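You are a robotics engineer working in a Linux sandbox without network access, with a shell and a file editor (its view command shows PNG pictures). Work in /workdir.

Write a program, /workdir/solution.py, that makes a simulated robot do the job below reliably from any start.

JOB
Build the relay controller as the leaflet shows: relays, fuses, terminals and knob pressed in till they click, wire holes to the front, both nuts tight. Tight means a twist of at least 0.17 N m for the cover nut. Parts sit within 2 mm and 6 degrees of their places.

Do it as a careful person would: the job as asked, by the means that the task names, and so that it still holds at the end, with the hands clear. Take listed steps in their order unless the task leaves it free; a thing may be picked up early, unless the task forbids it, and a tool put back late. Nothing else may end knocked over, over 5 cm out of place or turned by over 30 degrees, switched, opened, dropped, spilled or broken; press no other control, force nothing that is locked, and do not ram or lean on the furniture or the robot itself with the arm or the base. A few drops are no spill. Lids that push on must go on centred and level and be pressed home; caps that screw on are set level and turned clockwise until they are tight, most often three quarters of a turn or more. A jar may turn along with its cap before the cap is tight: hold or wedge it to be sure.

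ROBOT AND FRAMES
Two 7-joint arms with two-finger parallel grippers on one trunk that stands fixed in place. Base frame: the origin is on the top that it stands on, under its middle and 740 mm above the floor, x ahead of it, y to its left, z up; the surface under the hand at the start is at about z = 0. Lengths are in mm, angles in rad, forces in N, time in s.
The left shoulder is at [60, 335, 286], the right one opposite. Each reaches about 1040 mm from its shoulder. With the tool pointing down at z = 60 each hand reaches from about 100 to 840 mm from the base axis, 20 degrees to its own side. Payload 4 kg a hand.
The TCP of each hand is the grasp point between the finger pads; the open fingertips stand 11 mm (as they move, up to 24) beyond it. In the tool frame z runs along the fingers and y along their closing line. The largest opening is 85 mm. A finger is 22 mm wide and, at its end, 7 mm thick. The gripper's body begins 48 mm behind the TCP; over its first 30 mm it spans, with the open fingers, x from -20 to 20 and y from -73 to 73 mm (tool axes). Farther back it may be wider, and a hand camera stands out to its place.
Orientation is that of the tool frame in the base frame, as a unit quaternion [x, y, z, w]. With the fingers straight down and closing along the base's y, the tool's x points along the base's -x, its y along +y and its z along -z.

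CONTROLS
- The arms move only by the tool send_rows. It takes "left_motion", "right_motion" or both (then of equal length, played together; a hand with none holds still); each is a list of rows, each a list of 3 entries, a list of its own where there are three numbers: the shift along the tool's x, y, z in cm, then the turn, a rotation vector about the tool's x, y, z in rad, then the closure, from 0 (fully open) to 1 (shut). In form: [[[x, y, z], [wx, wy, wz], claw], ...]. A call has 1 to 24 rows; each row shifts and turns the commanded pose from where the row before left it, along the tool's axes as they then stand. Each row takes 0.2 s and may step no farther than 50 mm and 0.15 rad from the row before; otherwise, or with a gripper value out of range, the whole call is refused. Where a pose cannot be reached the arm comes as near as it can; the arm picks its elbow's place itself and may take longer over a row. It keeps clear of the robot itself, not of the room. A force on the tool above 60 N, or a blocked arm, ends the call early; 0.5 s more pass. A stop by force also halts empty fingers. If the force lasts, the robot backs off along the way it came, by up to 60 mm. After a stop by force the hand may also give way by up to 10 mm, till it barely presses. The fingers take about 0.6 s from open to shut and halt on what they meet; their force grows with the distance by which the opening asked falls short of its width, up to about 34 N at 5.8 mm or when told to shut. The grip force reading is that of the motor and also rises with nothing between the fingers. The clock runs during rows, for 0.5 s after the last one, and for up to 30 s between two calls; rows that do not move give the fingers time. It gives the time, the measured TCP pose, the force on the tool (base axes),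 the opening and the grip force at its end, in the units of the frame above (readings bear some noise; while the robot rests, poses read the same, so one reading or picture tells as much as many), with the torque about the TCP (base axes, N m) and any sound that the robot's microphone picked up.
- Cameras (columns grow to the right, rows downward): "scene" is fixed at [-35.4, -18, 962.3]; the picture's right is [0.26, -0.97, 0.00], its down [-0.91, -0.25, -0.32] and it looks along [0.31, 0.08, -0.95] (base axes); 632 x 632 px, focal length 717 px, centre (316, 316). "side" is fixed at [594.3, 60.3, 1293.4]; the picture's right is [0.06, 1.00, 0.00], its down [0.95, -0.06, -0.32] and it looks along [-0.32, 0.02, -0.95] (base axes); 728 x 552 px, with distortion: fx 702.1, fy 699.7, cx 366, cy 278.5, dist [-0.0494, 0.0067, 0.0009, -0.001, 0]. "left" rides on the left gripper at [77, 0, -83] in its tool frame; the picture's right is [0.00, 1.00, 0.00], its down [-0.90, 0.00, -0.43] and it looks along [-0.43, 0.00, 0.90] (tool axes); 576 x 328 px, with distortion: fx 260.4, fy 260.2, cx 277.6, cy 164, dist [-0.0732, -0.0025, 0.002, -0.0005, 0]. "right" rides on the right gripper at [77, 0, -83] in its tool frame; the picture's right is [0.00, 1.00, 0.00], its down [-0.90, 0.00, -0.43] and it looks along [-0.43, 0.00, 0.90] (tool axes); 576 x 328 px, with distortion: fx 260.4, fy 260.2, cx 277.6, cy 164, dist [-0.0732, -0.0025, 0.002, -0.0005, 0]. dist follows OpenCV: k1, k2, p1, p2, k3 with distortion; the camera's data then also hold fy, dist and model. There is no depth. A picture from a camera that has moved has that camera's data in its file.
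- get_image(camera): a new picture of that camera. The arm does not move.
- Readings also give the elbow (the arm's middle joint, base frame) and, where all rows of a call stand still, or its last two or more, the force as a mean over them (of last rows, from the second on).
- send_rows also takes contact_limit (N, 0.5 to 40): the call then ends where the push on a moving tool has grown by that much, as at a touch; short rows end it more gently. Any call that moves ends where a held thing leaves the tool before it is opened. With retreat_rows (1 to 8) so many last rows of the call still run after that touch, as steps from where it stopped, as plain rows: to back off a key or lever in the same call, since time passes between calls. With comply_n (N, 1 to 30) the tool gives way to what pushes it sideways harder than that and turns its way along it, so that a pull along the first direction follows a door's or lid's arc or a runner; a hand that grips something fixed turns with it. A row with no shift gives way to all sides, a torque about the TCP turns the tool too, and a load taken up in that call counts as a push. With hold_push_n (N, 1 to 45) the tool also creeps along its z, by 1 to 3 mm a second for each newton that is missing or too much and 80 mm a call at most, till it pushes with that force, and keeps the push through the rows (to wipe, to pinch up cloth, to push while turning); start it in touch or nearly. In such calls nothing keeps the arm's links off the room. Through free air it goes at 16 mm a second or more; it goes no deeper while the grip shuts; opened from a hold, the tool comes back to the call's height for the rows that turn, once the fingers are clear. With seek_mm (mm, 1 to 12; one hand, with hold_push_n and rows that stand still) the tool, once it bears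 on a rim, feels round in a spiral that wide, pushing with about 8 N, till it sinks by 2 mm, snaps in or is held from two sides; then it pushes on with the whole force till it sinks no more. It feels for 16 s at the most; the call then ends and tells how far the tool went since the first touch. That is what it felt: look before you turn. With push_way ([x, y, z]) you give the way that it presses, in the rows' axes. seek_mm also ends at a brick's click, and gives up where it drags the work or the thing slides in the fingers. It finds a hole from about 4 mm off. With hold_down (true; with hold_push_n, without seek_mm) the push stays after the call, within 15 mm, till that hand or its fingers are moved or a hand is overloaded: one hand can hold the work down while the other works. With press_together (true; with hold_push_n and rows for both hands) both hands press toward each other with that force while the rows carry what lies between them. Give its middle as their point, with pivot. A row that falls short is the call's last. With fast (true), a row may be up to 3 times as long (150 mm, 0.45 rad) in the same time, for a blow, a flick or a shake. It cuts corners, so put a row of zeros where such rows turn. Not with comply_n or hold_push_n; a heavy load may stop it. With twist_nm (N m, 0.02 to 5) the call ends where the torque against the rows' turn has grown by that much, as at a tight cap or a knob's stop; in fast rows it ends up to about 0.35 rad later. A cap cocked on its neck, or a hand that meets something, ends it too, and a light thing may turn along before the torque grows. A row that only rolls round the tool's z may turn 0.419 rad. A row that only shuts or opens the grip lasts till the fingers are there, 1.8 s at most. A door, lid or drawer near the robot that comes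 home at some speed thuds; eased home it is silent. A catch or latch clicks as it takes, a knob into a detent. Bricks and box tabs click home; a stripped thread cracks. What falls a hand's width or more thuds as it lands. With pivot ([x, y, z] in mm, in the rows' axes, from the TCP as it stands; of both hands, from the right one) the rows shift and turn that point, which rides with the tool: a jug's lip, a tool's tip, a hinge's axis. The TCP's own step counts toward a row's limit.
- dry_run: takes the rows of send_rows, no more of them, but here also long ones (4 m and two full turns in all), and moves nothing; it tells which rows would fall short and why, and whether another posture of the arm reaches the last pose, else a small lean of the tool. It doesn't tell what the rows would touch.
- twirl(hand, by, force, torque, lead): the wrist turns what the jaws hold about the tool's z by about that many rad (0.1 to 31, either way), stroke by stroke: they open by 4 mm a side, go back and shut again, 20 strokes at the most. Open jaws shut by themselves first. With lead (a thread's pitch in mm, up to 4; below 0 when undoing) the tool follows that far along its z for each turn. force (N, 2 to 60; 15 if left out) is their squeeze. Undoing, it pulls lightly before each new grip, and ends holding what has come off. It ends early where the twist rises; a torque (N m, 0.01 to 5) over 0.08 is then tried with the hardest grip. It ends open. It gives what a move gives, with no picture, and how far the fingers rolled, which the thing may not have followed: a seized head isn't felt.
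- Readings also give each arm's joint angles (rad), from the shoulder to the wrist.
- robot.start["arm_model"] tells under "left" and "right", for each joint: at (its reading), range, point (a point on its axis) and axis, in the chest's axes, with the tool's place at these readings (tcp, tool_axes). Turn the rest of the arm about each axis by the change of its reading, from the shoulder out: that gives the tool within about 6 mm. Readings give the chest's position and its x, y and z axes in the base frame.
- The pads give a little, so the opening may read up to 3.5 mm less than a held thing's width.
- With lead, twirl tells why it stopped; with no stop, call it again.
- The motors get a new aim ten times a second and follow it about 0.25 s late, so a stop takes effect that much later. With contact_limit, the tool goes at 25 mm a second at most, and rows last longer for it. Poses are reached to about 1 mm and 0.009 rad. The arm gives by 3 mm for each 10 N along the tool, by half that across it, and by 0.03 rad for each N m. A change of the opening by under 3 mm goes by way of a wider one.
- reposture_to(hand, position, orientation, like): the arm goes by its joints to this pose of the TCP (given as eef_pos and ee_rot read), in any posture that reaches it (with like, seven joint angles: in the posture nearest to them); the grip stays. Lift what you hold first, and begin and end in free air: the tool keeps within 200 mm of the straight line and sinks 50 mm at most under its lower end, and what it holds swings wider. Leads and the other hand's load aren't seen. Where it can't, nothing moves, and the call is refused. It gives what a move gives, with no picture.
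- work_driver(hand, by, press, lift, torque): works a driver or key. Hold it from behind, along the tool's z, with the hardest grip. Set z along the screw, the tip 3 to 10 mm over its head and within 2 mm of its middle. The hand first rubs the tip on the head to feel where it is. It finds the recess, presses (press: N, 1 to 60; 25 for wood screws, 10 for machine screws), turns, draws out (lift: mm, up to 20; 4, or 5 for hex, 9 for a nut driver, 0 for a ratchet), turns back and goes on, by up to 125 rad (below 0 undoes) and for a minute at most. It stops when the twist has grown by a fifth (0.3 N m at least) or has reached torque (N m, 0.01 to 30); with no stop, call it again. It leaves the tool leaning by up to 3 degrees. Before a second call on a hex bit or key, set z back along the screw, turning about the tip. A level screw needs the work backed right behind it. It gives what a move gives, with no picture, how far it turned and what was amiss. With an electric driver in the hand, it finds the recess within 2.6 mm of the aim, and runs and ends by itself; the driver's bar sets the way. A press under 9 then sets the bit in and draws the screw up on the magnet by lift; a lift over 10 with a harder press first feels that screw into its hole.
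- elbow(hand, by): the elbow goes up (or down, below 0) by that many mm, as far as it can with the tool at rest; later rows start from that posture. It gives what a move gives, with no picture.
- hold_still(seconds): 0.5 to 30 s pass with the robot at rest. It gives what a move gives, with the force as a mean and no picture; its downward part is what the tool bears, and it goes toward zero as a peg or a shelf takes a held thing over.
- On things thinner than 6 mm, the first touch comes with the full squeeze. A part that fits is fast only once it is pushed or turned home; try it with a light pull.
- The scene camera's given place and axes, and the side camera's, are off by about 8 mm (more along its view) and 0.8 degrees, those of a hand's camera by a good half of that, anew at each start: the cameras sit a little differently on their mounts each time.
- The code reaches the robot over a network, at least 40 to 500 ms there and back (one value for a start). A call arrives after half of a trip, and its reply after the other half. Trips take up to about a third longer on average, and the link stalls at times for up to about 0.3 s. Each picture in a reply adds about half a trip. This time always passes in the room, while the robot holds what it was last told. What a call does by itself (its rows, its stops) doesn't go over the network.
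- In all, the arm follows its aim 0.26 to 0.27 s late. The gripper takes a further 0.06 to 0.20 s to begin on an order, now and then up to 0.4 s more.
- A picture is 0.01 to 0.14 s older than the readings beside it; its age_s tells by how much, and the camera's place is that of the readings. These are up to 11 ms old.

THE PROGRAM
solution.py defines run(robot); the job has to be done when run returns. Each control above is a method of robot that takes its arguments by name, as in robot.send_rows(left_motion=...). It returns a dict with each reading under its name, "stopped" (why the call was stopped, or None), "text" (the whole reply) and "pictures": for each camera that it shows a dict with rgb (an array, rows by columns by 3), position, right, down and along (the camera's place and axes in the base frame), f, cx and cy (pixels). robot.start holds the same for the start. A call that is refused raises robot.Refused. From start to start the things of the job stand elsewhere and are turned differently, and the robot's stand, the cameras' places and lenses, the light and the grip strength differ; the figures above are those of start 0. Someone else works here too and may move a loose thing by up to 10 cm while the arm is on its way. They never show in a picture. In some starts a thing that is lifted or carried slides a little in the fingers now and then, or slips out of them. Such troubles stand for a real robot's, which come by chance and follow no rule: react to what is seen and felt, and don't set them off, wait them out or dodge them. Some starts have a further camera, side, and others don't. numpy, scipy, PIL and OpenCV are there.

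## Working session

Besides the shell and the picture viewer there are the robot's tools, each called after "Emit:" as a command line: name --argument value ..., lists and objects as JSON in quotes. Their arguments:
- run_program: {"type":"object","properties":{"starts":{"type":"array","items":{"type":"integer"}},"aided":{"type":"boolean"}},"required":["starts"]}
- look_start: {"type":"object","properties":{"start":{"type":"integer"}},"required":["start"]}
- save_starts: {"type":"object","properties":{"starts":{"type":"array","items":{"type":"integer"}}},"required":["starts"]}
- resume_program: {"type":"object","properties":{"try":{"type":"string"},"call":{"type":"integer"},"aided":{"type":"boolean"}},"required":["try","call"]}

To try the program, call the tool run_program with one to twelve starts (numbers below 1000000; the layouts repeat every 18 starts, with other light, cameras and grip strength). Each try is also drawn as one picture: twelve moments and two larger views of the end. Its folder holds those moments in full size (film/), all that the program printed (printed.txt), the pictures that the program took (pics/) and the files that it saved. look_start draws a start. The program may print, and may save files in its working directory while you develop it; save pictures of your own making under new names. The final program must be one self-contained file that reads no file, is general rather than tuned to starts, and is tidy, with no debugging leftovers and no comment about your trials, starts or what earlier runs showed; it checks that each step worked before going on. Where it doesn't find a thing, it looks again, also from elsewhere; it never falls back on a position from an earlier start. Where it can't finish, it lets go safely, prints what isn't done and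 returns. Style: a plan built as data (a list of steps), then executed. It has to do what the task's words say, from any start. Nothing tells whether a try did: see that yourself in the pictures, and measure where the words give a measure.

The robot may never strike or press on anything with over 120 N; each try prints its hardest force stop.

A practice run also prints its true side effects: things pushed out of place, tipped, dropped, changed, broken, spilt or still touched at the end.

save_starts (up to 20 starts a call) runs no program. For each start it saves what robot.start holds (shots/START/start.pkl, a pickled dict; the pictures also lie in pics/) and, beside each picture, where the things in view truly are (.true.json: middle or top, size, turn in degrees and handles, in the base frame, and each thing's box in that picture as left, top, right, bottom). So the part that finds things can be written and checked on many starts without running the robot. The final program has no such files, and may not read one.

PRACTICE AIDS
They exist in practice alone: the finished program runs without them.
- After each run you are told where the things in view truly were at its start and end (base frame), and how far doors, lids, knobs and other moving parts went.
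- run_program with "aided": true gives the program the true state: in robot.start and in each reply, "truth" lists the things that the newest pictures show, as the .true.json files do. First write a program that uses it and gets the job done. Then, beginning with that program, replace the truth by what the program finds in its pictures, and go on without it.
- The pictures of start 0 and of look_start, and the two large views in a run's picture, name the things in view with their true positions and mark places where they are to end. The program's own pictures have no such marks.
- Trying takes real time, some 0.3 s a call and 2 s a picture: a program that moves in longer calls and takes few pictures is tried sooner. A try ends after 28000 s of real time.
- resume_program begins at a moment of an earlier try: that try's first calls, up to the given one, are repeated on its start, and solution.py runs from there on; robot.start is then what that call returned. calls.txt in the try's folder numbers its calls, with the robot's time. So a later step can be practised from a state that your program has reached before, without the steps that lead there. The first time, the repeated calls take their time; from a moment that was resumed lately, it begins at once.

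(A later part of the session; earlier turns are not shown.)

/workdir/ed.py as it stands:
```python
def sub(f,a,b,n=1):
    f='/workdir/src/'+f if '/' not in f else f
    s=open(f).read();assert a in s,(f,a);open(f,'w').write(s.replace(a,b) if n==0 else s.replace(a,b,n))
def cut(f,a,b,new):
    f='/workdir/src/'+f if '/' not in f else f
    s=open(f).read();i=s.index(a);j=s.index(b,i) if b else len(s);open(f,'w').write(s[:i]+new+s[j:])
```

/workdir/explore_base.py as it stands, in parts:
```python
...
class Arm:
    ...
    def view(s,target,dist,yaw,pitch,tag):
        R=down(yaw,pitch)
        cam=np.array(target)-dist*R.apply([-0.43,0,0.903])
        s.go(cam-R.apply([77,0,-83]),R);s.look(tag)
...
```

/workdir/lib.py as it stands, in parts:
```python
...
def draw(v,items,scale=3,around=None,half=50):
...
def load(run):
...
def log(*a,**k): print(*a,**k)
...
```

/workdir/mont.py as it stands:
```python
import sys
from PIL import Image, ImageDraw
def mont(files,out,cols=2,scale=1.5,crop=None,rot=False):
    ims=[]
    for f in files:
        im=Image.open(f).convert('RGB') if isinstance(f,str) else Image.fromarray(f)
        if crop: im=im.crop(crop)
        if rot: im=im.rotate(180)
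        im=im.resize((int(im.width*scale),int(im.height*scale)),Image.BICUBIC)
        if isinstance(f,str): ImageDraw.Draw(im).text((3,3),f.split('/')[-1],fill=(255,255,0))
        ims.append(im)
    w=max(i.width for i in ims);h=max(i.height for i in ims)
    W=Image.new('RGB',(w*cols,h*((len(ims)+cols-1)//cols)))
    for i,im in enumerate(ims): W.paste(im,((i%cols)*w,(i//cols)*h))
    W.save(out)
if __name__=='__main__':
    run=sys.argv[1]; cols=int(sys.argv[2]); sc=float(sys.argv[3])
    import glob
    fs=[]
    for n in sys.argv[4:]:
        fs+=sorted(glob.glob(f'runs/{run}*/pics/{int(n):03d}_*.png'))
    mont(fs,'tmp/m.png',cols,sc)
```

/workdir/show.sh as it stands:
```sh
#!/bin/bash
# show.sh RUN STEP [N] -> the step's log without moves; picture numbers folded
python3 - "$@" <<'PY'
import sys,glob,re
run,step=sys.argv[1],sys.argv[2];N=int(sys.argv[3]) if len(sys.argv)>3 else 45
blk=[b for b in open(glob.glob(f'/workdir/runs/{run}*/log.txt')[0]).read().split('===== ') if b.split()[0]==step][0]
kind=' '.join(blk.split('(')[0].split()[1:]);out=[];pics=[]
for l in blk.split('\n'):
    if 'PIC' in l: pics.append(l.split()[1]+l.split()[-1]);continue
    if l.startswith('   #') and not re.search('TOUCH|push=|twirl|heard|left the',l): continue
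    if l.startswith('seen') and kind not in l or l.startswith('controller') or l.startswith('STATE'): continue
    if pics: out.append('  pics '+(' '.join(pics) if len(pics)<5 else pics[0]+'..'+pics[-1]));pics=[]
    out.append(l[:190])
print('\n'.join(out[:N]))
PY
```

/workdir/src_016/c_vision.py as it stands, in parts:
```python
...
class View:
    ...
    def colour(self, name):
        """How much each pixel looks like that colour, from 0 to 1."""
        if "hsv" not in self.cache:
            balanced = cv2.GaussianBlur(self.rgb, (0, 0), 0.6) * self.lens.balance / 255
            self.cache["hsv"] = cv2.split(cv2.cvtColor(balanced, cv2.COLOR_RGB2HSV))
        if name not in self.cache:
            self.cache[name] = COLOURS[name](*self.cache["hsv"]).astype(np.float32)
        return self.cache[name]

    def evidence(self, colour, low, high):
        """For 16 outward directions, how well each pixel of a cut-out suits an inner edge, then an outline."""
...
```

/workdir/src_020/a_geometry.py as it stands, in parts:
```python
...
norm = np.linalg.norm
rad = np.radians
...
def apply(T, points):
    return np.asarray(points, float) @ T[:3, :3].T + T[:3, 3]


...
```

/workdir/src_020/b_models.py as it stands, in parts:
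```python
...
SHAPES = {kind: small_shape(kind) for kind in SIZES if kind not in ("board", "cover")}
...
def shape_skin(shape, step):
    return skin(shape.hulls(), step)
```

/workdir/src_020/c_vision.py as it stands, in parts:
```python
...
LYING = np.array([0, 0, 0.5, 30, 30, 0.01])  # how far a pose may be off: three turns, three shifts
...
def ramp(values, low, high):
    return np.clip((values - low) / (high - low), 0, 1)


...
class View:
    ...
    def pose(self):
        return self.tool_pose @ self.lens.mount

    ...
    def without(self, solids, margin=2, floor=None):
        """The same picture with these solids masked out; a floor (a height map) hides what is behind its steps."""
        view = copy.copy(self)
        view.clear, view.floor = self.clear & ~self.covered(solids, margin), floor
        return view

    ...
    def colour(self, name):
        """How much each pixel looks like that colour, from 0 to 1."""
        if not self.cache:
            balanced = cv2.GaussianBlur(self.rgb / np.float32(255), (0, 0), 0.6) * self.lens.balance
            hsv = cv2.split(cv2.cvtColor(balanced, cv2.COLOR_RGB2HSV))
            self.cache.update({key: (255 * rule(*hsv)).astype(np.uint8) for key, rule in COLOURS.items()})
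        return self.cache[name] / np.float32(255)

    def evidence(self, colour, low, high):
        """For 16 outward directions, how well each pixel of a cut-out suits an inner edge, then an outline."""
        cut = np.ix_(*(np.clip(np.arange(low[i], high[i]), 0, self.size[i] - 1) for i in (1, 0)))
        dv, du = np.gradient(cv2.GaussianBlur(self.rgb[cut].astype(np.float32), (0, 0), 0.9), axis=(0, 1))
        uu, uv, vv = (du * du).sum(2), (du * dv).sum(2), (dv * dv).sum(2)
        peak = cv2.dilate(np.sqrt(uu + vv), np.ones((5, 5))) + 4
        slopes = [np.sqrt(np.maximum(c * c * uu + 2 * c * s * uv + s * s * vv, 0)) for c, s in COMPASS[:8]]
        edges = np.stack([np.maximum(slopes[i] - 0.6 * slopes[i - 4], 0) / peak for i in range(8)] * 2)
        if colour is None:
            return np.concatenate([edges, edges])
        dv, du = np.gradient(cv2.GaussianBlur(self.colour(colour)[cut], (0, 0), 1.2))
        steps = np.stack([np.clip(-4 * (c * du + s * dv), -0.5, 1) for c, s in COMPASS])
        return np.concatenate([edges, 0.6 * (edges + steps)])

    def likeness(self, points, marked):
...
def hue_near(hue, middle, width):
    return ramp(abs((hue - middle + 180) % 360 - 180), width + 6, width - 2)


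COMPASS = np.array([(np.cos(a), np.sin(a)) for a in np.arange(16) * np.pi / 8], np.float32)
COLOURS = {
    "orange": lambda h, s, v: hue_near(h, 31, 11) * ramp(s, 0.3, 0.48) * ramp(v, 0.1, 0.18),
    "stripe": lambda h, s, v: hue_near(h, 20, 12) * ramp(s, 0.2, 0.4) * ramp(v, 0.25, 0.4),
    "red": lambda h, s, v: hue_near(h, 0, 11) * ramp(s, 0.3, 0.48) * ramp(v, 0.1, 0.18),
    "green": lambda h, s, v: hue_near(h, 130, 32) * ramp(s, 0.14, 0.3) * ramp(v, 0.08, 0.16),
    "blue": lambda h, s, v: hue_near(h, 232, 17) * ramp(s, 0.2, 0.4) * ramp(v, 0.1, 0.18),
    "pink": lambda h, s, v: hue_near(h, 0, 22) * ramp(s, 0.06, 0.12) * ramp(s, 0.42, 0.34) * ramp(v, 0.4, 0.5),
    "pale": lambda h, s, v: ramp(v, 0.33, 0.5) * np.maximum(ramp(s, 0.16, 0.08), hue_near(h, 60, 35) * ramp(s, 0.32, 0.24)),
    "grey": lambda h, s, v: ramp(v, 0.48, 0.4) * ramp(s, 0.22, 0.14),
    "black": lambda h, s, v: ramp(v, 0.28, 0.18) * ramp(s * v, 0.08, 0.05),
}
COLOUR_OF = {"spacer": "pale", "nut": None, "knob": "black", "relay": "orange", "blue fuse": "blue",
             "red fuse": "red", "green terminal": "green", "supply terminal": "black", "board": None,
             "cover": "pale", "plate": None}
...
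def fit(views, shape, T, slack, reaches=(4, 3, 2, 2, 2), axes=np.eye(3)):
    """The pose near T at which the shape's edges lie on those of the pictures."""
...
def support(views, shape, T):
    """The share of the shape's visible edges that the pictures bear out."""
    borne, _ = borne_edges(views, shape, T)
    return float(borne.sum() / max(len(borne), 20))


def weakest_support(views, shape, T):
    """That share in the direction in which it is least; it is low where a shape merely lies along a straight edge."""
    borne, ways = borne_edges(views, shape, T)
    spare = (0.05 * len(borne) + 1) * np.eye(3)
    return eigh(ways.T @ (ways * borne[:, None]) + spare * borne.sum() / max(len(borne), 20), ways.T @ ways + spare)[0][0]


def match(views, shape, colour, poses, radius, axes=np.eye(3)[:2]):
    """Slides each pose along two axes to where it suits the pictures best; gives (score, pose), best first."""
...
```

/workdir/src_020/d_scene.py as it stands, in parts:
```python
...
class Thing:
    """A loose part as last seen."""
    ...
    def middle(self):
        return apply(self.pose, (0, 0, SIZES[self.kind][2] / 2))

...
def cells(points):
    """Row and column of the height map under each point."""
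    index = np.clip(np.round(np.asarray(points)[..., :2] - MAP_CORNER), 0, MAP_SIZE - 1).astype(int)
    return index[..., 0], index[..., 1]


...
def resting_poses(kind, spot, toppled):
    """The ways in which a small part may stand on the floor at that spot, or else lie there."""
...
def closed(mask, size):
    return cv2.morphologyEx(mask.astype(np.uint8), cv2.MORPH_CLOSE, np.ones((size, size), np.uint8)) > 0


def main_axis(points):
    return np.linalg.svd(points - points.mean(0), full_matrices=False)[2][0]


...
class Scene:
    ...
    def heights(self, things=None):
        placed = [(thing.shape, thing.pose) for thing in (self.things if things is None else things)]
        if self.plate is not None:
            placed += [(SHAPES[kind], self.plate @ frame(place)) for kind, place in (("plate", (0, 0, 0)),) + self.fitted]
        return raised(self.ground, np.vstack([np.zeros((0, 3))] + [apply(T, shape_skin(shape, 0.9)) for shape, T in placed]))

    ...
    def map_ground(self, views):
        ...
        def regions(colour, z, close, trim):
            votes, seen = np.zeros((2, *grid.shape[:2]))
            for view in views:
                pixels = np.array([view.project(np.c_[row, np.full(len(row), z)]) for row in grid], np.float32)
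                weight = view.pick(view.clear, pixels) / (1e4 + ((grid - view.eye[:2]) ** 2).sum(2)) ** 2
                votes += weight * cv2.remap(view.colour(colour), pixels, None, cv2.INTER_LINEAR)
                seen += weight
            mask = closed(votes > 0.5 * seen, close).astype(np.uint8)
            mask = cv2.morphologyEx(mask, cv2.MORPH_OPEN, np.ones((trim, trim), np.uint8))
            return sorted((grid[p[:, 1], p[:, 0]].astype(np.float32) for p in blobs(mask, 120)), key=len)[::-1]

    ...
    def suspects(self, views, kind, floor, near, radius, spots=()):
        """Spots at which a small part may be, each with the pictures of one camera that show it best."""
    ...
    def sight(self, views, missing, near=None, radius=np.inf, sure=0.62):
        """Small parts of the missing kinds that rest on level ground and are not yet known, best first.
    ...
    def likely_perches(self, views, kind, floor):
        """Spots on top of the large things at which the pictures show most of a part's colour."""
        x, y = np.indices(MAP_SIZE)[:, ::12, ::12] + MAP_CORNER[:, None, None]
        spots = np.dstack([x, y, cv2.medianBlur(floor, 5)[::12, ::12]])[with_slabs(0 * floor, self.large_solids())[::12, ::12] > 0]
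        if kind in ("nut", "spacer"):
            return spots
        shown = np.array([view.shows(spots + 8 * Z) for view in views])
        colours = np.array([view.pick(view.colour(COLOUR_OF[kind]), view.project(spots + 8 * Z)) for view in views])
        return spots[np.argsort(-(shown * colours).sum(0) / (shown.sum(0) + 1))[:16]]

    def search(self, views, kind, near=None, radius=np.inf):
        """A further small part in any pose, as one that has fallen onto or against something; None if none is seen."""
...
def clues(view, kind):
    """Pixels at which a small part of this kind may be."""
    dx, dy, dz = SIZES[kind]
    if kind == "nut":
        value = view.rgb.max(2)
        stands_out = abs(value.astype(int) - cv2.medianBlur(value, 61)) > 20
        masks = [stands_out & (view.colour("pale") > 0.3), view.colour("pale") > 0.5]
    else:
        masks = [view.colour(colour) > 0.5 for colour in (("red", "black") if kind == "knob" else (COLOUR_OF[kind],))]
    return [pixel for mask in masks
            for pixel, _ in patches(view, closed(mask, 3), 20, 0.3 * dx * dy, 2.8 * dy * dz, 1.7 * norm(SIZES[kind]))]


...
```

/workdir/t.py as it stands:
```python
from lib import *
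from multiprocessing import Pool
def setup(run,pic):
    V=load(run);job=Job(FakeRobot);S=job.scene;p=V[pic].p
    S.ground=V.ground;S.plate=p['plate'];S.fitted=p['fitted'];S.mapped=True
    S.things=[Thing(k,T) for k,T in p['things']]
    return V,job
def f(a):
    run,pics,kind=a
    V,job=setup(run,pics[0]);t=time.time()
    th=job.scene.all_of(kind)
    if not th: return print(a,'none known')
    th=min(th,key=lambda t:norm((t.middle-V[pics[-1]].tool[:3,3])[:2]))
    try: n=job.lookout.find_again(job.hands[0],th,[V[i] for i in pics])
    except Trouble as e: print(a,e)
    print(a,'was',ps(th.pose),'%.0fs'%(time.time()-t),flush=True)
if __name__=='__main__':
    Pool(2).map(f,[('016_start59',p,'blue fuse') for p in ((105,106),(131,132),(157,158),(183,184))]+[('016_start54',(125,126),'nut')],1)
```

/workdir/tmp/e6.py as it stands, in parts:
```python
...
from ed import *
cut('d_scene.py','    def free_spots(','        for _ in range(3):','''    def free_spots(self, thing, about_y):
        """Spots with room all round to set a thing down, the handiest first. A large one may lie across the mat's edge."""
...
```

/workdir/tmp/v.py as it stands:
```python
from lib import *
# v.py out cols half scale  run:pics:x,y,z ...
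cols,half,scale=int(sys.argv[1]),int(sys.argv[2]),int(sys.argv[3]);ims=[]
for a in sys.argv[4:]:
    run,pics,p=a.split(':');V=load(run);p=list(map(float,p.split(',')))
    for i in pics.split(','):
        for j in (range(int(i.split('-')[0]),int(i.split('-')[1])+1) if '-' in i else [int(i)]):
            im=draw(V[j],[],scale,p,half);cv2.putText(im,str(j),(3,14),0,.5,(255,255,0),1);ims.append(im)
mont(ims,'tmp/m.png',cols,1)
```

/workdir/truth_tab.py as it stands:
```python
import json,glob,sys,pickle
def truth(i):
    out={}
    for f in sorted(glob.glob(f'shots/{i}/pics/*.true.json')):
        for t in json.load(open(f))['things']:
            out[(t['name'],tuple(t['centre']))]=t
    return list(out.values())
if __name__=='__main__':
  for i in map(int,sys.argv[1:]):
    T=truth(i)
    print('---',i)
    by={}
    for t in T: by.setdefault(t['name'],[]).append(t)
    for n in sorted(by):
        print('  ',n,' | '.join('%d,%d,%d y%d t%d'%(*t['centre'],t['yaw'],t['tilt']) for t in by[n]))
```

```bash
cd /workdir && ./show.sh 020_start98 12 34;./show.sh 020_start99 12 28; ./show.sh 020_start107 12 26
```

```text
12 supply terminal (35, 30, 19.4)
carry True right 1.45 (0.0 4.5 38.6 | yaw -90.0 tilt 10.0) w14 c0.26 at (289.9 -300.2 52.6 | yaw -91.5 tilt 10.0) to (365.1 5.0 73.7 | yaw -90.2 tilt 10.0)
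      truth supply terminal [290.0, -305.0, 25.0] -90.0 0
  pics r88 r89
found supply terminal 0.65 (290.49 -304.56 14.00 | yaw -0.3 tilt 0.0) moved [ 0.72  0.16 -0.  ] 
ways round supply terminal 1.26 z[0. 0. 1.] x[ 1. -0.  0.] -0.05 z[ 0. -0. -1.] x[-1.  0. -0.]
carry True left 1.81 (-0.0 -0.0 39.0 | yaw 90.0 tilt 0.0) w14 c0.00 at (290.5 -304.6 53.0 | yaw 89.7 tilt 0.0) to (365.1 0.5 74.1 | yaw 89.8 tilt 0.0)
  pics l90 l91
found supply terminal 0.77 (290.13 -305.03 14.00 | yaw 0.4 tilt 0.0) moved [-0.36 -0.47 -0.  ] 
carry True left 1.81 (-0.0 -0.0 39.0 | yaw 90.0 tilt 0.0) w14 c0.00 at (290.1 -305.0 53.0 | yaw 90.4 tilt 0.0) to (365.1 0.5 74.1 | yaw 89.8 tilt 0.0)
  TEST DROP supply terminal at (336.5 -114.7 142.3 | yaw 90.2 tilt 0.5)
TROUBLE supply terminal the supply terminal has slipped out of the fingers
      truth supply terminal [352.0, -114.0, 23.0] -94.0 90
  pics l92..l107
in place supply terminal 6 None
  pics l108
TROUBLE supply terminal no supply terminal is in sight
  pics l109..r134
in place supply terminal 6 None
search supply terminal 480
TROUBLE supply terminal no supply terminal is in sight
  pics l135..l150
in place supply terminal 6 None
TROUBLE supply terminal no supply terminal is in sight
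  pics l151..r170
seen supply terminal 0.56 [ 411.44 -184.72   27.  ] (411.44 -184.72 40.00 | yaw 90.0 tilt 180.0) 
carry False right 9.48 (-0.0 -19.8 -1.1 | yaw -90.0 tilt 135.0) w14 c1.85 at (412.4 -204.5 41.1 | yaw 92.8 tilt 45.0) to (300.0 -407.9 28.0 | yaw 90.0 tilt 45.0)
  pics r171 r172 r173
search supply terminal 8
TROUBLE supply terminal the supply terminal is no longer where it was
  pics l174..l189
in place supply terminal 6 None
TROUBLE supply terminal no supply terminal is in sight
  pics l190..r215
12 supply terminal (35, 30, 19.4)
carry True left 1.81 (-0.0 -0.0 39.0 | yaw 90.0 tilt 0.0) w14 c0.00 at (290.5 -304.4 53.0 | yaw 90.5 tilt 0.0) to (365.0 0.6 74.1 | yaw 89.7 tilt 0.0)
      truth supply terminal [290.0, -305.0, 25.0] -90.0 0
  pics l201 l202
found supply terminal 0.70 (290.24 -304.88 14.00 | yaw -1.0 tilt 0.0) moved [-0.22 -0.44  0.  ] 
ways round supply terminal 1.30 z[0. 0. 1.] x[ 1. -0.  0.] 0.01 z[ 0. -0. -1.] x[-1.  0. -0.]
carry True left 1.81 (-0.0 -0.0 39.0 | yaw 90.0 tilt 0.0) w14 c0.00 at (290.2 -304.9 53.0 | yaw 89.0 tilt 0.0) to (365.0 0.6 74.1 | yaw 89.7 tilt 0.0)
  TEST DROP supply terminal at (338.7 -101.4 144.0 | yaw 89.6 tilt 0.3)
TROUBLE supply terminal the supply terminal has slipped out of the fingers
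      truth supply terminal [368.0, -142.0, 17.0] -175.0 90
  pics l203..r212
seen supply terminal 0.43 [ 366.47 -141.62   16.25] (379.47 -141.58 16.25 | yaw 90.2 tilt 90.0) 
  pics l213
carry False right 7.14 (-0.0 -24.0 13.0 | yaw 90.0 tilt 90.0) w14 c1.50 at (366.5 -141.6 40.2 | yaw -179.8 tilt 0.0) to (163.0 109.0 32.2 | yaw -0.0 tilt 0.0)
  pics r214 r215
search supply terminal 16 0.30 (354.03 -142.64 15.84 | yaw 88.9 tilt 82.7)
TROUBLE supply terminal the supply terminal is no longer where it was
  pics l216..l241
in place supply terminal 6 None
search supply terminal 396
TROUBLE supply terminal no supply terminal is in sight
  pics l242..r257
in place supply terminal 6 None
seen supply terminal 0.42 [ 365.42 -141.93   16.25] (378.33 -140.42 16.25 | yaw 96.7 tilt 90.0) 
carry True left 7.43 (-0.0 -22.9 36.4 | yaw 90.0 tilt 32.0) w14 c2.74 at (342.2 -144.7 39.1 | yaw -173.3 tilt 58.0) to (365.4 -22.2 71.4 | yaw 89.9 tilt 32.0)
  pics l258 l259 l260
search supply terminal 16 0.29 (353.00 -142.96 14.14 | yaw 84.3 tilt 82.2)
TROUBLE supply terminal the supply terminal is no longer where it was
12 supply terminal (35, 30, 19.4)
carry True left 1.84 (-0.0 -0.0 39.0 | yaw 90.0 tilt 0.0) w14 c0.00 at (290.1 -305.3 53.0 | yaw 89.7 tilt 0.0) to (365.6 0.3 74.1 | yaw 89.9 tilt 0.0)
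      truth supply terminal [290.0, -305.0, 25.0] -90.0 0
  pics l148 l149
found supply terminal 0.67 (290.49 -305.19 14.00 | yaw 0.3 tilt 0.0) moved [ 0.34  0.11 -0.  ] 
ways round supply terminal 1.15 z[0. 0. 1.] x[1. 0. 0.] 0.11 z[ 0.  0. -1.] x[-1. -0. -0.]
carry True left 1.84 (-0.0 -0.0 39.0 | yaw 90.0 tilt 0.0) w14 c0.00 at (290.5 -305.2 53.0 | yaw 90.3 tilt 0.0) to (365.6 0.3 74.1 | yaw 89.9 tilt 0.0)
  pics l150
load supply terminal 0.51 swung 0.51 -0.4  slide [-1.39 -0.06  1.65] across -0.19 along 2.15 turn [-0.08  0.   -0.22]
  TEST DROP supply terminal at (364.4 0.5 99.1 | yaw 89.6 tilt 0.0)
TROUBLE supply terminal the supply terminal has slipped out of the fingers
      truth supply terminal [403.0, 3.0, 23.0] -77.0 180
  pics l151..r166
in place supply terminal 6 None
  pics l167
TROUBLE supply terminal no supply terminal is in sight
  pics l168..l193
in place supply terminal 6 None
search supply terminal 500
seen supply terminal 0.43 [ 407.88 -189.14   22.25] (408.37 -176.15 22.25 | yaw 177.8 tilt 90.0) 
carry True right 5.97 (-0.0 -19.8 38.4 | yaw 90.0 tilt 45.0) w14 c2.82 at (406.9 -214.6 42.0 | yaw -92.2 tilt 45.0) to (365.8 -19.7 73.5 | yaw 89.8 tilt 45.0)
  pics r194 r195 r196
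search supply terminal 16
TROUBLE supply terminal the supply terminal is no longer where it was
  pics l197..r212
in place supply terminal 6 None
```

```bash
cd /workdir && python3 tmp/v.py 6 36 3 020_start98:99,100,102-108,160,161,163:352,-120,20 020_start99:210,211,212,214,215,236,237,238,239,258-260:368,-142,17 020_start107:152,153,157,158,159,161-166,175:403,3,23; grep -n "truth supply" runs/020_start98/log.txt
```

```text
604:      truth supply terminal [290.0, -305.0, 25.0] -90.0 0
632:      truth supply terminal [352.0, -114.0, 23.0] -94.0 90
```

View /workdir/tmp/m.png

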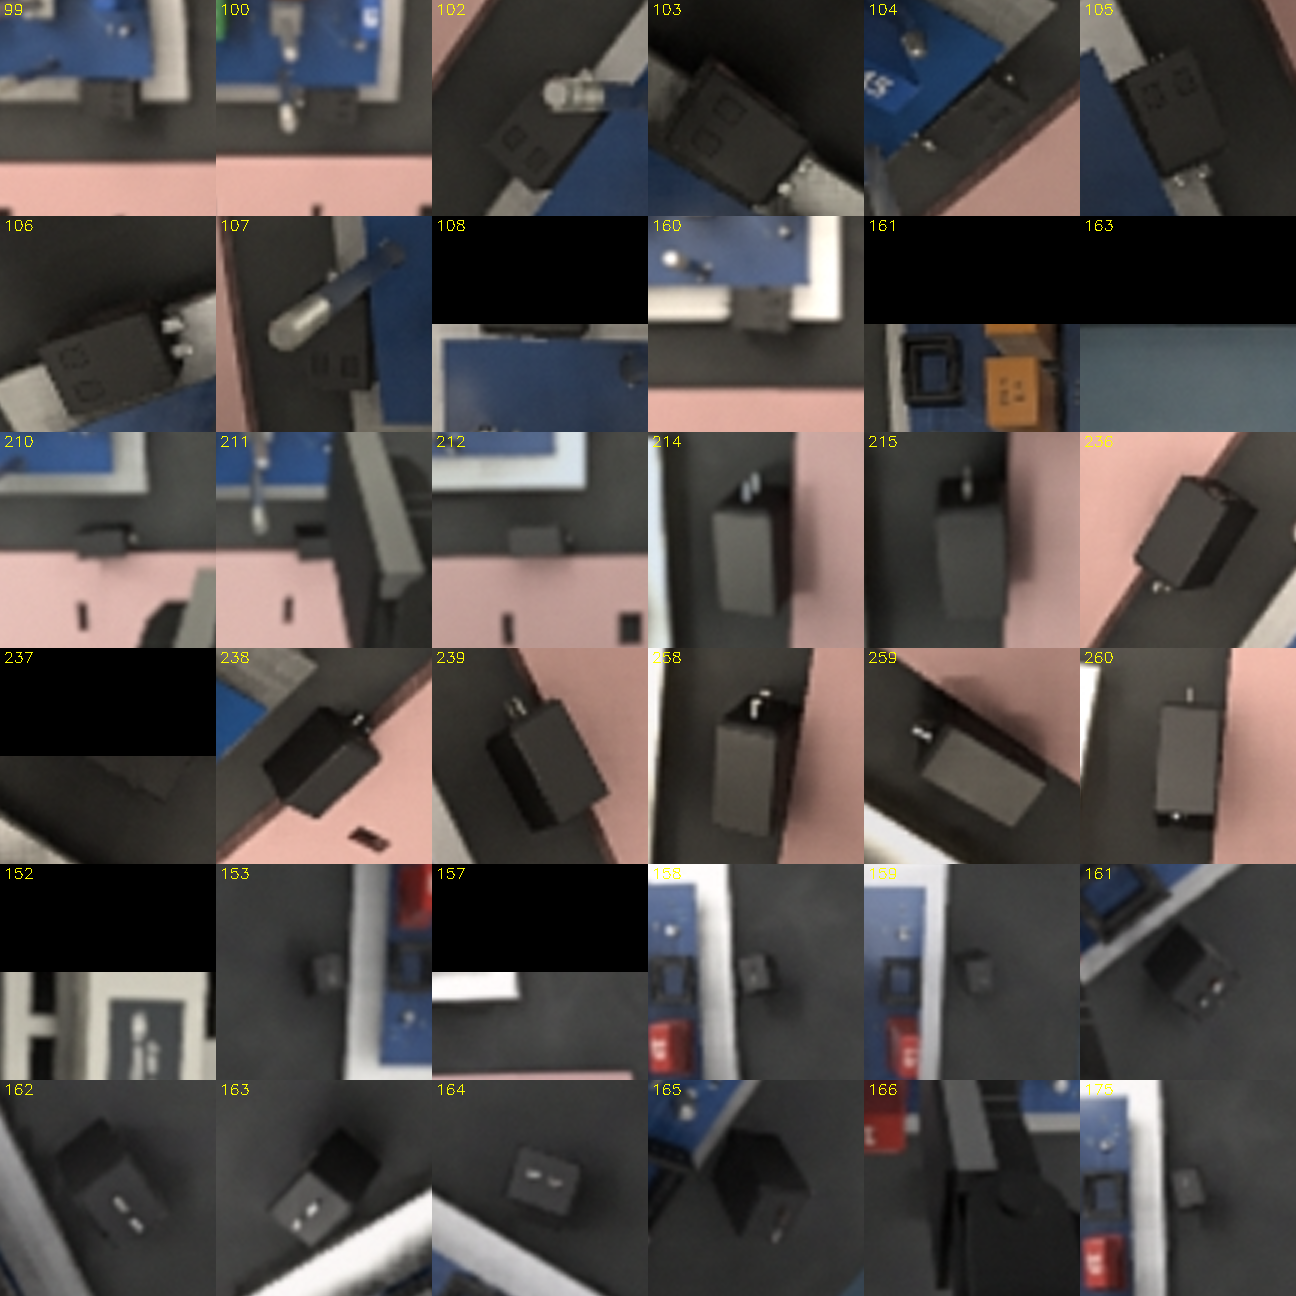

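```bash
cd /workdir && cat > tmp/f.py <<'EOF'
from lib import *
from multiprocessing import Pool
def f(run):
    V=load(run);o=run
    for side in ('left','right'):
        A=[];B=[];C=[]
        for i in range(10,22):
            v=V[i]
            if v.side!=side: continue
            g=cv2.erode(((v.colour('grey')>.5)&v.clear).astype(np.uint8),np.ones((15,15)))>0
            dv,du=np.gradient(cv2.GaussianBlur(v.rgb.astype(np.float32),(0,0),0.9),axis=(0,1))
            A+=list(np.sqrt((du*du+dv*dv).sum(2))[g][::7]);B+=list(v.rgb.max(2)[g][::7])
            dv,du=np.gradient(cv2.GaussianBlur(v.rgb.astype(np.float32).mean(2),(0,0),0.9));C+=list(np.sqrt(3*(du*du+dv*dv))[g][::7])
        o+=' | %s grad %s grey %s level %s'%(side,np.percentile(A,[50,90]),np.percentile(C,[50,90]),np.percentile(B,[10,50,90]))
    print(o,flush=True)
if __name__=='__main__':
    Pool(2).map(f,[os.path.basename(r) for r in sorted(glob.glob('runs/020_*')+glob.glob('runs/019_*'))],1)
EOF
python3 tmp/f.py; grep -h -A12 "TEST DROP \(supply\|knob\)" runs/0{19,20}*/log.txt | grep "DROP\|truth"
```

```text
019_start73 | left grad [0.79 2.09] grey [0.72 2.06] level [47. 62. 72.] | right grad [0.81 2.15] grey [0.75 2.13] level [52. 68. 79.]
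019_start72 | left grad [0.84 2.59] grey [0.78 2.56] level [45. 60. 71.] | right grad [0.93 2.47] grey [0.87 2.45] level [58. 75. 88.]
019_start74 | left grad [0.86 2.22] grey [0.8 2.2] level [49. 63. 76.] | right grad [0.8  2.05] grey [0.74 2.02] level [47. 58. 70.]
019_start76 | left grad [0.73 1.87] grey [0.66 1.84] level [43. 57. 69.] | right grad [0.86 2.04] grey [0.8  2.01] level [61. 75. 85.]
019_start77 | left grad [0.79 1.99] grey [0.72 1.96] level [45. 61. 75.] | right grad [0.83 2.04] grey [0.77 2.02] level [53. 69. 83.]
019_start78 | left grad [0.85 2.14] grey [0.79 2.11] level [58. 75. 87.] | right grad [1.   2.29] grey [0.94 2.26] level [ 77.  96. 108.]
019_start79 | left grad [0.76 2.11] grey [0.7  2.09] level [43. 57. 68.] | right grad [0.87 2.13] grey [0.81 2.1 ] level [56. 69. 83.]
019_start83 | left grad [0.79 2.27] grey [0.73 2.24] level [48. 62. 74.] | right grad [0.92 2.3 ] grey [0.85 2.28] level [60. 77. 89.]
019_start85 | left grad [0.86 2.22] grey [0.8 2.2] level [50. 71. 84.] | right grad [0.99 2.39] grey [0.93 2.37] level [ 69.  88. 104.]
019_start88 | left grad [0.82 2.03] grey [0.76 2.  ] level [55. 68. 78.] | right grad [0.9  2.15] grey [0.84 2.12] level [64. 81. 93.]
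020_start100 | left grad [0.76 1.69] grey [0.7  1.66] level [48. 61. 71.] | right grad [0.85 1.87] grey [0.78 1.84] level [60. 78. 88.]
020_start102 | left grad [0.88 2.15] grey [0.82 2.12] level [57. 75. 89.] | right grad [0.96 2.23] grey [0.91 2.2 ] level [ 69.  85. 100.]
020_start104 | left grad [0.88 2.2 ] grey [0.82 2.17] level [54. 73. 83.] | right grad [0.93 2.18] grey [0.87 2.15] level [58. 77. 90.]
020_start106 | left grad [0.75 1.93] grey [0.69 1.9 ] level [44. 56. 68.] | right grad [0.84 2.14] grey [0.78 2.11] level [54. 68. 79.]
020_start107 | left grad [0.81 2.31] grey [0.75 2.29] level [45. 60. 69.] | right grad [0.83 2.24] grey [0.77 2.22] level [43. 58. 76.]
020_start93 | left grad [0.82 2.14] grey [0.76 2.11] level [52. 70. 83.] | right grad [0.8  2.09] grey [0.73 2.07] level [53. 68. 79.]
020_start95 | left grad [0.77 1.97] grey [0.7  1.94] level [45. 59. 70.] | right grad [0.8  1.95] grey [0.73 1.92] level [53. 67. 80.]
020_start94 | left grad [0.9  2.22] grey [0.85 2.19] level [61. 76. 95.] | right grad [0.97 2.21] grey [0.92 2.18] level [ 75.  91. 106.]
020_start98 | left grad [0.79 2.04] grey [0.72 2.01] level [45. 59. 68.] | right grad [0.82 2.09] grey [0.76 2.07] level [52. 66. 76.]
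020_start99 | left grad [0.88 2.3 ] grey [0.82 2.27] level [52. 70. 82.] | right grad [0.86 2.23] grey [0.8  2.21] level [50. 64. 76.]
  TEST DROP supply terminal at (239.8 -106.0 143.1 | yaw 89.5 tilt 0.4)
      truth supply terminal [207.0, -128.0, 20.0] -90.0 113
  TEST DROP knob at (337.3 -187.8 111.2 | yaw -90.0 tilt 0.4)
  TEST DROP supply terminal at (364.4 0.5 99.1 | yaw 89.6 tilt 0.0)
      truth supply terminal [403.0, 3.0, 23.0] -77.0 180
  TEST DROP supply terminal at (290.5 -205.0 119.4 | yaw 89.7 tilt 0.3)
  TEST DROP knob at (329.2 31.4 135.5 | yaw -90.2 tilt 0.3)
  TEST DROP supply terminal at (336.5 -114.7 142.3 | yaw 90.2 tilt 0.5)
      truth supply terminal [352.0, -114.0, 23.0] -94.0 90
  TEST DROP knob at (330.1 -69.4 127.5 | yaw -87.7 tilt 0.2)
  TEST DROP supply terminal at (338.7 -101.4 144.0 | yaw 89.6 tilt 0.3)
      truth supply terminal [368.0, -142.0, 17.0] -175.0 90
```

```bash
cd /workdir && cat > tmp/g.py <<'EOF'
from lib import *
import lib
def bal(v):
    b=cv2.GaussianBlur(v.rgb/np.float32(255),(0,0),0.6)*v.lens.balance
    return cv2.split(cv2.cvtColor(b,cv2.COLOR_RGB2HSV))
def around(values, size):
    return cv2.medianBlur(np.clip(255*values,0,255).astype(np.uint8),size)/np.float32(255)
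def dim(h,s,v):
    grey=COLOURS['grey'](h,s,v)
    usual=around(np.where(grey>0.5,v,np.median(v[grey>0.5])),45)
    odd=ramp(abs(np.log((v+0.02)/(usual+0.02))),0.07,0.18)
    return grey*np.maximum(odd,ramp(cv2.blur(grey,(61,61)),0.4,0.25))
def cream(h,s,v):
    warm=s*np.cos(rad(h-50))
    return COLOURS['pale'](h,s,v)*np.maximum(ramp(warm-(around(warm+0.5,41)-0.5),0.025,0.06),ramp(cv2.blur(COLOURS['pale'](h,s,v),(41,41)),0.55,0.35))
ims=[]
for run,pics,p,f in (('020_start98',(99,103,105),(352,-114,23),dim),('020_start99',(212,214,260),(368,-142,17),dim),('020_start107',(158,161,163),(403,3,23),dim),('020_start93',(65,68,72),(322,135,22),cream),('020_start102',(77,79,81),(323,-79,22),cream)):
    V=load(run)
    for i in pics:
        v=V[i];m=(255*f(*bal(v))).astype(np.uint8)
        a=draw(v,[],1,p,100);v.rgb=np.dstack([m]*3);ims+=[a,draw(v,[],1,p,100)]
mont(ims,'tmp/m.png',6,1)
EOF
python3 tmp/g.py
```

```text
(no output)
```

View /workdir/tmp/m.png

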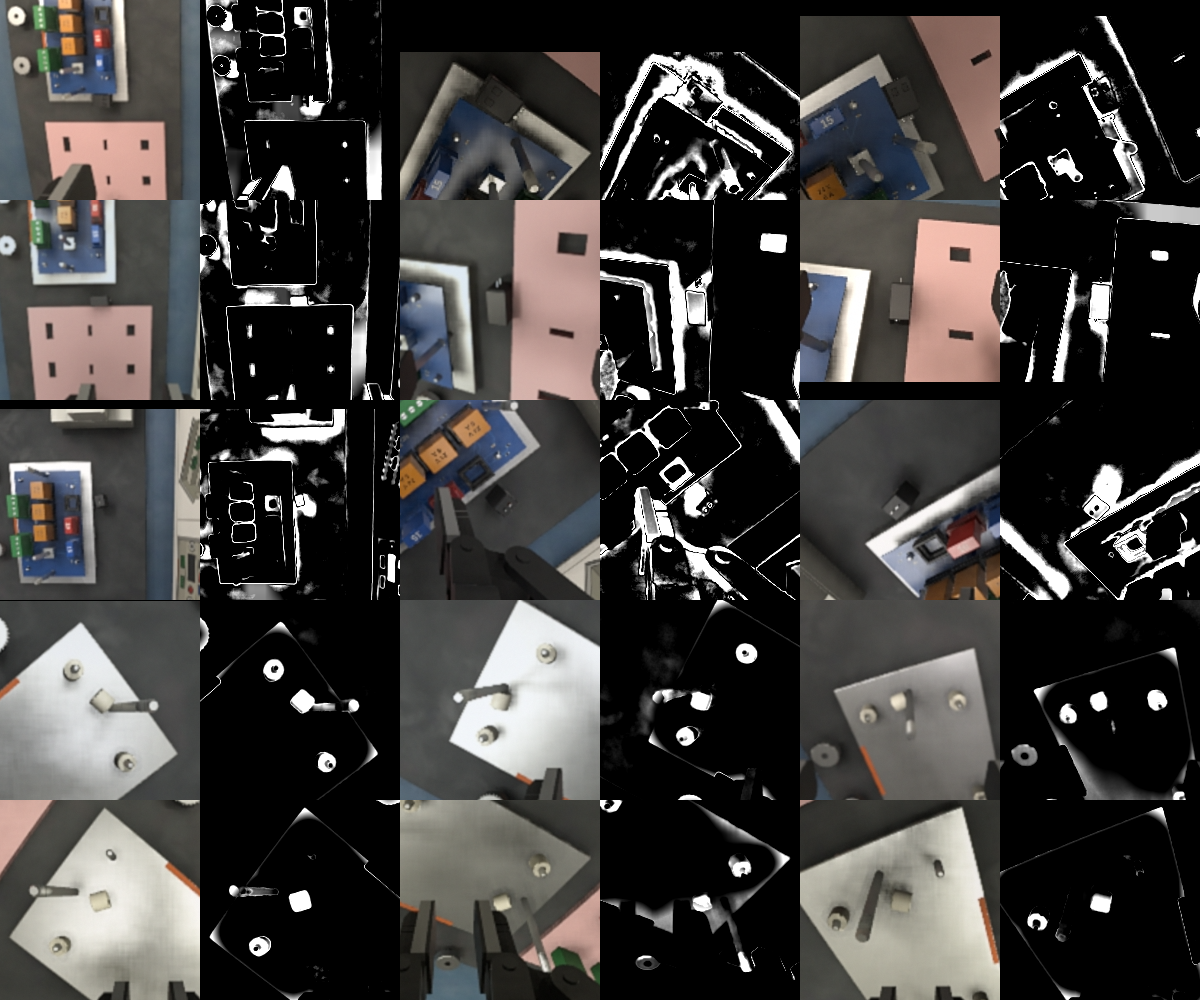

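```bash
cd /workdir && cat > tmp/e7.py <<'EOF'
import sys; sys.path.insert(0,'/workdir')
from ed import *
sub('c_vision.py','''COMPASS = np.array(''','''def pale(h, s, v):
    return ramp(v, 0.33, 0.5) * np.maximum(ramp(s, 0.16, 0.08), hue_near(h, 60, 35) * ramp(s, 0.32, 0.24))


def cream(h, s, v):
    """Pale; and where most things around are pale, warmer than those."""
    warmth = np.clip(128 + 255 * s * np.cos(rad(h - 50)), 0, 255).astype(np.uint8)
    warmer = ramp(warmth - np.float32(cv2.medianBlur(warmth, 61)), 6, 15)
    return pale(h, s, v) * np.maximum(warmer, ramp(cv2.blur(pale(h, s, v), (61, 61)), 0.5, 0.3))


COMPASS = np.array(''')
cut('c_vision.py','    "pale": lambda','    "grey": lambda','''    "pale": pale,
    "cream": cream,
''')
sub('c_vision.py','"spacer": "pale"','"spacer": "cream"')
sub('c_vision.py','''        if not self.cache:
            balanced = cv2.GaussianBlur(self.rgb / np.float32(255), (0, 0), 0.6) * self.lens.balance
            hsv = cv2.split(cv2.cvtColor(balanced, cv2.COLOR_RGB2HSV))
            self.cache.update({key: (255 * rule(*hsv)).astype(np.uint8) for key, rule in COLOURS.items()})
        return self.cache[name] / np.float32(255)
''','''        if name not in self.cache:
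            balanced = cv2.GaussianBlur(self.rgb / np.float32(255), (0, 0), 0.6) * self.lens.balance
            self.cache[name] = (255 * COLOURS[name](*cv2.split(cv2.cvtColor(balanced, cv2.COLOR_RGB2HSV)))).astype(np.uint8)
        return self.cache[name] / np.float32(255)
''')
sub('c_vision.py','''    "black": lambda h, s, v: ramp(v, 0.28, 0.18) * ramp(s * v, 0.08, 0.05),
''','''    "black": lambda h, s, v: ramp(v, 0.28, 0.18) * ramp(s * v, 0.08, 0.05),
    "all dark": lambda h, s, v: cv2.erode(ramp(v, 0.5, 0.42) * ramp(s * v, 0.08, 0.05), np.ones((5, 5))),
    "dark edge": lambda h, s, v: COLOURS["all dark"](h, s, v) * ramp(abs(v - cv2.GaussianBlur(v, (0, 0), 2)), 0.006, 0.014),
''')
sub('c_vision.py','''        return np.concatenate([edges, 0.6 * (edges + steps)])
''','''        if colour == "black":  # on the dark mat any edge may be part of the outline
            steps = np.maximum(steps, 0.8 * edges * self.colour("all dark")[cut] - 0.01)
        return np.concatenate([edges, 0.6 * (edges + steps)])
''')
EOF
python3 tmp/e7.py; cat > tmp/g.py <<'EOF'
from lib import *
ims=[]
for run,pics,p in (('020_start98',(99,103,105),(352,-114,23)),('020_start99',(212,214,260),(368,-142,17)),('020_start107',(158,161,163),(403,3,23)),('020_start107',(153,159,175),(403,3,23)),('020_start99',(210,211,236),(368,-142,17))):
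    V=load(run)
    for i in pics:
        v=V[i];m=(255*v.colour('dark edge')).astype(np.uint8)
        a=draw(v,[],1,p,100);v.rgb=np.dstack([m]*3);ims+=[a,draw(v,[],1,p,100)]
mont(ims,'tmp/m.png',6,1)
EOF
python3 tmp/g.py
```

```text
(no output)
```

View /workdir/tmp/m.png

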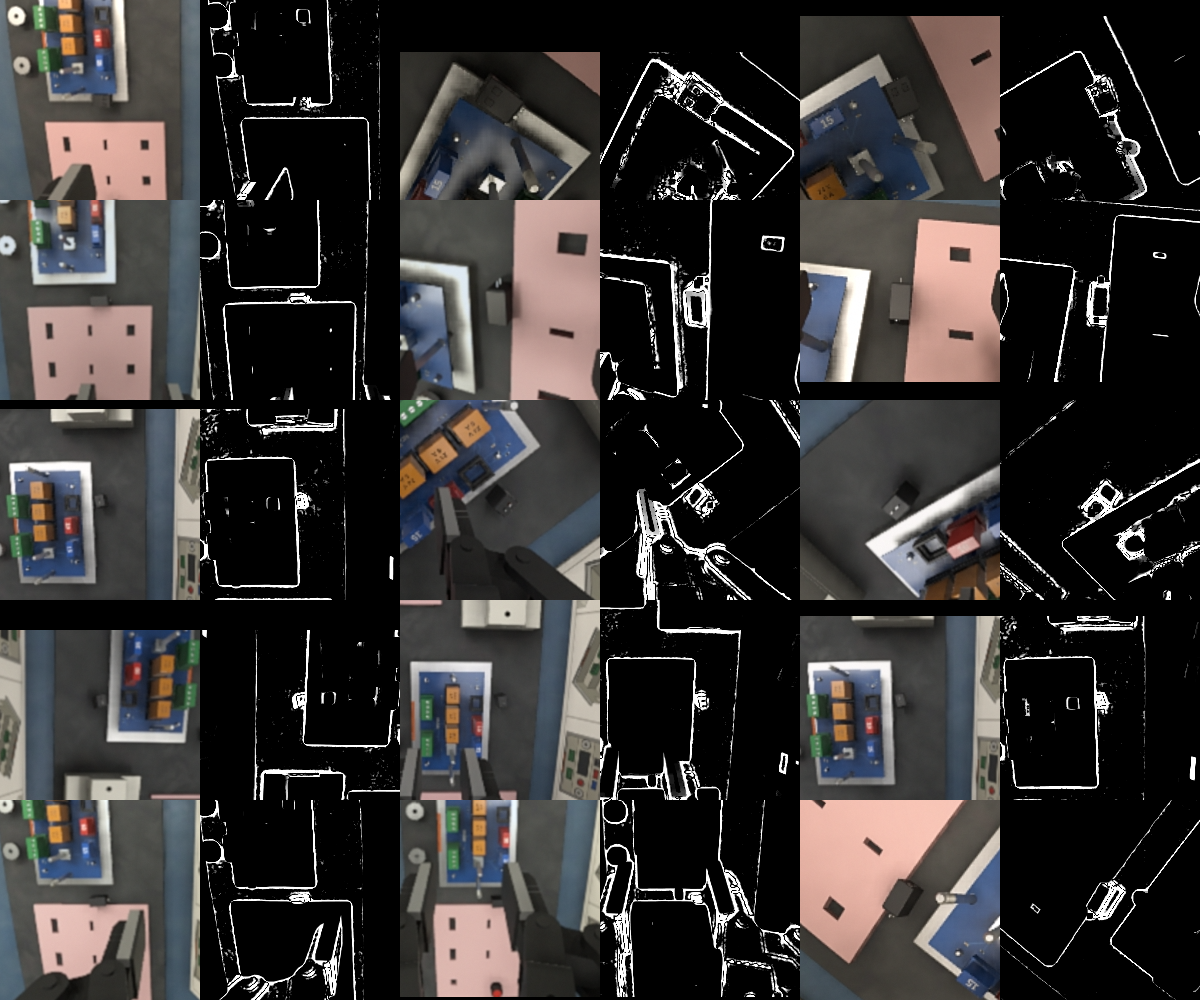

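```bash
cd /workdir && cat > tmp/e8.py <<'EOF'
import sys; sys.path.insert(0,'/workdir')
from ed import *
sub('d_scene.py','''    return [pixel for mask in masks
''','''    if COLOUR_OF[kind] == "black":
        masks.append(opened(closed(view.colour("dark edge") > 0.5, 5), 7))
    return [pixel for mask in masks
''')
sub('d_scene.py','''def main_axis(''','''def opened(mask, size):
    return ~closed(~mask, size)


def main_axis(''')
sub('d_scene.py','''            mask = closed(votes > 0.5 * seen, close).astype(np.uint8)
            mask = cv2.morphologyEx(mask, cv2.MORPH_OPEN, np.ones((trim, trim), np.uint8))
''','''            mask = opened(closed(votes > 0.5 * seen, close), trim)
''')
sub('d_scene.py','if kind in ("nut", "spacer"):','if kind == "nut":')
EOF
python3 tmp/e8.py; cat > tmp/h.py <<'EOF'
from lib import *
from t import setup
from multiprocessing import Pool
R=lambda a,b:list(range(a,b+1))
CASES=[('020_start98','supply terminal',(352,-114,23),R(92,107),R(109,134),None),
('020_start99','supply terminal',(368,-142,17),R(203,212),R(216,241),[(214,215),(258,259,260)]),
('020_start107','supply terminal',(403,3,23),R(151,166),R(168,193),None),
('020_start93','spacer',(322,135,22),R(55,70),R(74,99),[(71,72,73),(116,117,118)]),
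('020_start102','spacer',(323,-79,22),R(67,82),R(83,108),None)]
def desc(things,p): return ' '.join('[%.2f %s %s]'%(t.score,'TRUE %.1f'%norm(t.middle-p) if norm(t.middle-p)<8 else t.middle.round(),t.pose[2,:3].round(1)) for t in things if t)
def f(c):
    run,kind,p,first,thorough,close=c
    V,job=setup(run,first[-1]);S=job.scene;S.things=[t for t in S.things if t.kind!=kind];o=run+' '+kind
    t=time.time();o+='\n  overview '+desc(S.sight([V[i] for i in first[:10]],[kind]),p)+' %.0fs'%(time.time()-t)
    t=time.time();o+='\n  round '+desc(S.sight([V[i] for i in thorough[-6:]],[kind]),p)+' %.0fs'%(time.time()-t)
    t=time.time();o+='\n  search '+desc([S.search([V[i] for i in thorough],kind)],p)+' %.0fs'%(time.time()-t)
    for pics in close or []:
        o+='\n  close '+desc(S.sight([V[i] for i in pics],[kind],np.array(p,float),130,0.75),p)+' search '+desc([S.search([V[i] for i in pics],kind,np.array(p,float),18)],p)
    print(o,flush=True)
if __name__=='__main__':
    Pool(2).map(f,[c for c in CASES if len(sys.argv)<2 or sys.argv[1] in c[1]],1)
EOF
python3 tmp/h.py
```

```text
search supply terminal 492
search supply terminal 24 0.36 (353.10 -142.79 14.64 | yaw 86.9 tilt 84.8)
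search supply terminal 16 0.36 (352.27 -142.85 13.76 | yaw 83.8 tilt 83.8)
020_start99 supply terminal
  overview [0.45 TRUE 1.6 [ 0. -1.  0.]] 12s
  round [0.57 TRUE 2.4 [0. 1. 0.]] 13s
  search  82s
  close [0.46 TRUE 1.9 [0. 1. 0.]] search 
  close [0.45 TRUE 2.1 [0. 1. 0.]] search 
search supply terminal 584 0.20 (361.83 199.68 37.67 | yaw 5.2 tilt 78.5)
020_start98 supply terminal
  overview  19s
  round  19s
  search  101s
search spacer 256 0.43 (327.61 134.93 21.87 | yaw -1.4 tilt 92.4)
search spacer 16 0.49 (316.26 133.74 21.65 | yaw 9.0 tilt 83.8)
search spacer 8 0.49 (328.03 135.76 22.76 | yaw 4.0 tilt 97.5)
020_start93 spacer
  overview [0.60 TRUE 1.0 [-1.  0.  0.]] [0.46 [382. 151.  22.] [-1.  0.  0.]] 3s
  round [0.48 TRUE 0.8 [-1.  0.  0.]] 4s
  search [0.43 TRUE 1.0 [ 1.   0.2 -0. ]] 6s
  close [0.50 TRUE 0.5 [-1.  0.  0.]] search [0.49 TRUE 0.4 [-1.  -0.   0.1]]
  close [0.48 TRUE 0.5 [-1.  0.  0.]] search [0.49 TRUE 0.6 [ 1.   0.2 -0.1]]
search spacer 284 0.49 (318.33 -75.66 20.66 | yaw -2.0 tilt 82.2)
020_start102 spacer
  overview [0.71 TRUE 0.8 [-1.  0.  0.]] 2s
  round [0.48 TRUE 0.4 [-1.  0.  0.]] 5s
  search [0.49 TRUE 0.6 [-0.8  0.5  0.1]] 6s
search supply terminal 620
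020_start107 supply terminal
  overview  14s
  round  17s
  search  96s
```

```bash
cd /workdir && cat > tmp/i.py <<'EOF'
from h import *
ims=[]
for run,kind,p,first,thorough,close in CASES[:3]:
    V,job=setup(run,first[-1]);S=job.scene;S.things=[t for t in S.things if t.kind!=kind];p=np.array(p,float)
    floor=S.heights()
    for name,pics in (('overview',first[:10]),('round',thorough[-6:])):
        views=[V[i].without([],0,floor) for i in pics]
        sus=list(S.suspects(views,kind,floor,None,np.inf));near=[s for s in sus if norm((s[0]-p)[:2])<20]
        print(run,name,len(sus),[(s.round(),[v.n for v in w]) for s,w in near])
        for spot,w in near[:1]:
            z=15.8 if '98' in run else 8
            poses=resting_poses(kind,np.r_[p[:2],z],True);M=match(w,SHAPES[kind],'black',poses,5)
            for sc,T in M[:2]:
                T=fit(w,SHAPES[kind],T,LYING,(3,2,2));th=Thing(kind,T)
                pts=apply(T,shape_skin(th.shape,3));ab=pts[:,2]-floor[cells(pts)]
                print('    match %.2f support %.2f weakest %.2f sunk %.2f'%(sc,support(w,th.shape,T),weakest_support(w,th.shape,T),(ab<-4).mean()),th.middle,T[2,:3].round(1))
            ims+=[draw(v,[(kind,T)],4,p,27) for v in w]
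mont(ims,'tmp/m.png',6,1)
EOF
cd tmp && sed -i "s#'tmp/m.png'#'/workdir/tmp/m.png'#" i.py && python3 i.py
```

```text
020_start98 overview 25 [(array([ 358., -122.,    8.]), [101, 99, 100])]
    match 0.25 support 0.50 weakest 0.35 sunk 0.12 [ 354.32 -110.29   24.05] [ 0. -1.  0.]
    match 0.24 support 0.51 weakest 0.36 sunk 0.09 [ 354.37 -110.19   24.05] [0. 1. 0.]
020_start98 round 24 [(array([ 366., -114.,   16.]), [131, 132, 129])]
    match 0.32 support 0.40 weakest 0.34 sunk 0.00 [ 353.79 -113.82   22.8 ] [1. 0. 0.]
    match 0.31 support 0.40 weakest 0.32 sunk 0.00 [ 353.61 -113.69   22.8 ] [1. 0. 0.]
020_start99 overview 16 [(array([ 366., -135.,    8.]), [212, 209, 210]), (array([ 379., -146.,    8.]), [212, 208, 209]), (array([ 352., -131.,    8.]), [212, 210, 209])]
    match 0.36 support 0.64 weakest 0.47 sunk 0.00 [ 366.45 -141.63   16.25] [ 0. -1.  0.]
    match 0.36 support 0.63 weakest 0.47 sunk 0.00 [ 366.43 -141.65   16.25] [0. 1. 0.]
020_start99 round 19 [(array([ 365., -133.,    8.]), [240, 239, 236]), (array([ 373., -129.,    8.]), [240, 239, 236]), (array([ 351., -140.,    8.]), [237, 240, 239])]
    match 0.47 support 0.75 weakest 0.65 sunk 0.01 [ 365.64 -142.14   16.25] [0. 1. 0.]
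    match 0.46 support 0.75 weakest 0.59 sunk 0.02 [ 365.57 -142.15   16.25] [ 0. -1.  0.]
020_start107 overview 22 [(array([402.,   0.,   8.]), [158, 159, 160])]
    match 0.37 support 0.35 weakest 0.25 sunk 0.03 [396.77   7.65  16.25] [ 0. -1.  0.]
    match 0.36 support 0.38 weakest 0.31 sunk 0.01 [399.17   5.54  21.  ] [-0.  0. -1.]
020_start107 round 26 [(array([393.,  16.,   8.]), [190, 191, 188]), (array([405.,  -4.,   8.]), [190, 191, 189])]
    match 0.37 support 0.46 weakest 0.33 sunk 0.00 [403.61   3.13  21.  ] [-0.  0. -1.]
    match 0.37 support 0.46 weakest 0.32 sunk 0.00 [403.62   3.15  21.  ] [-0.  0. -1.]
```

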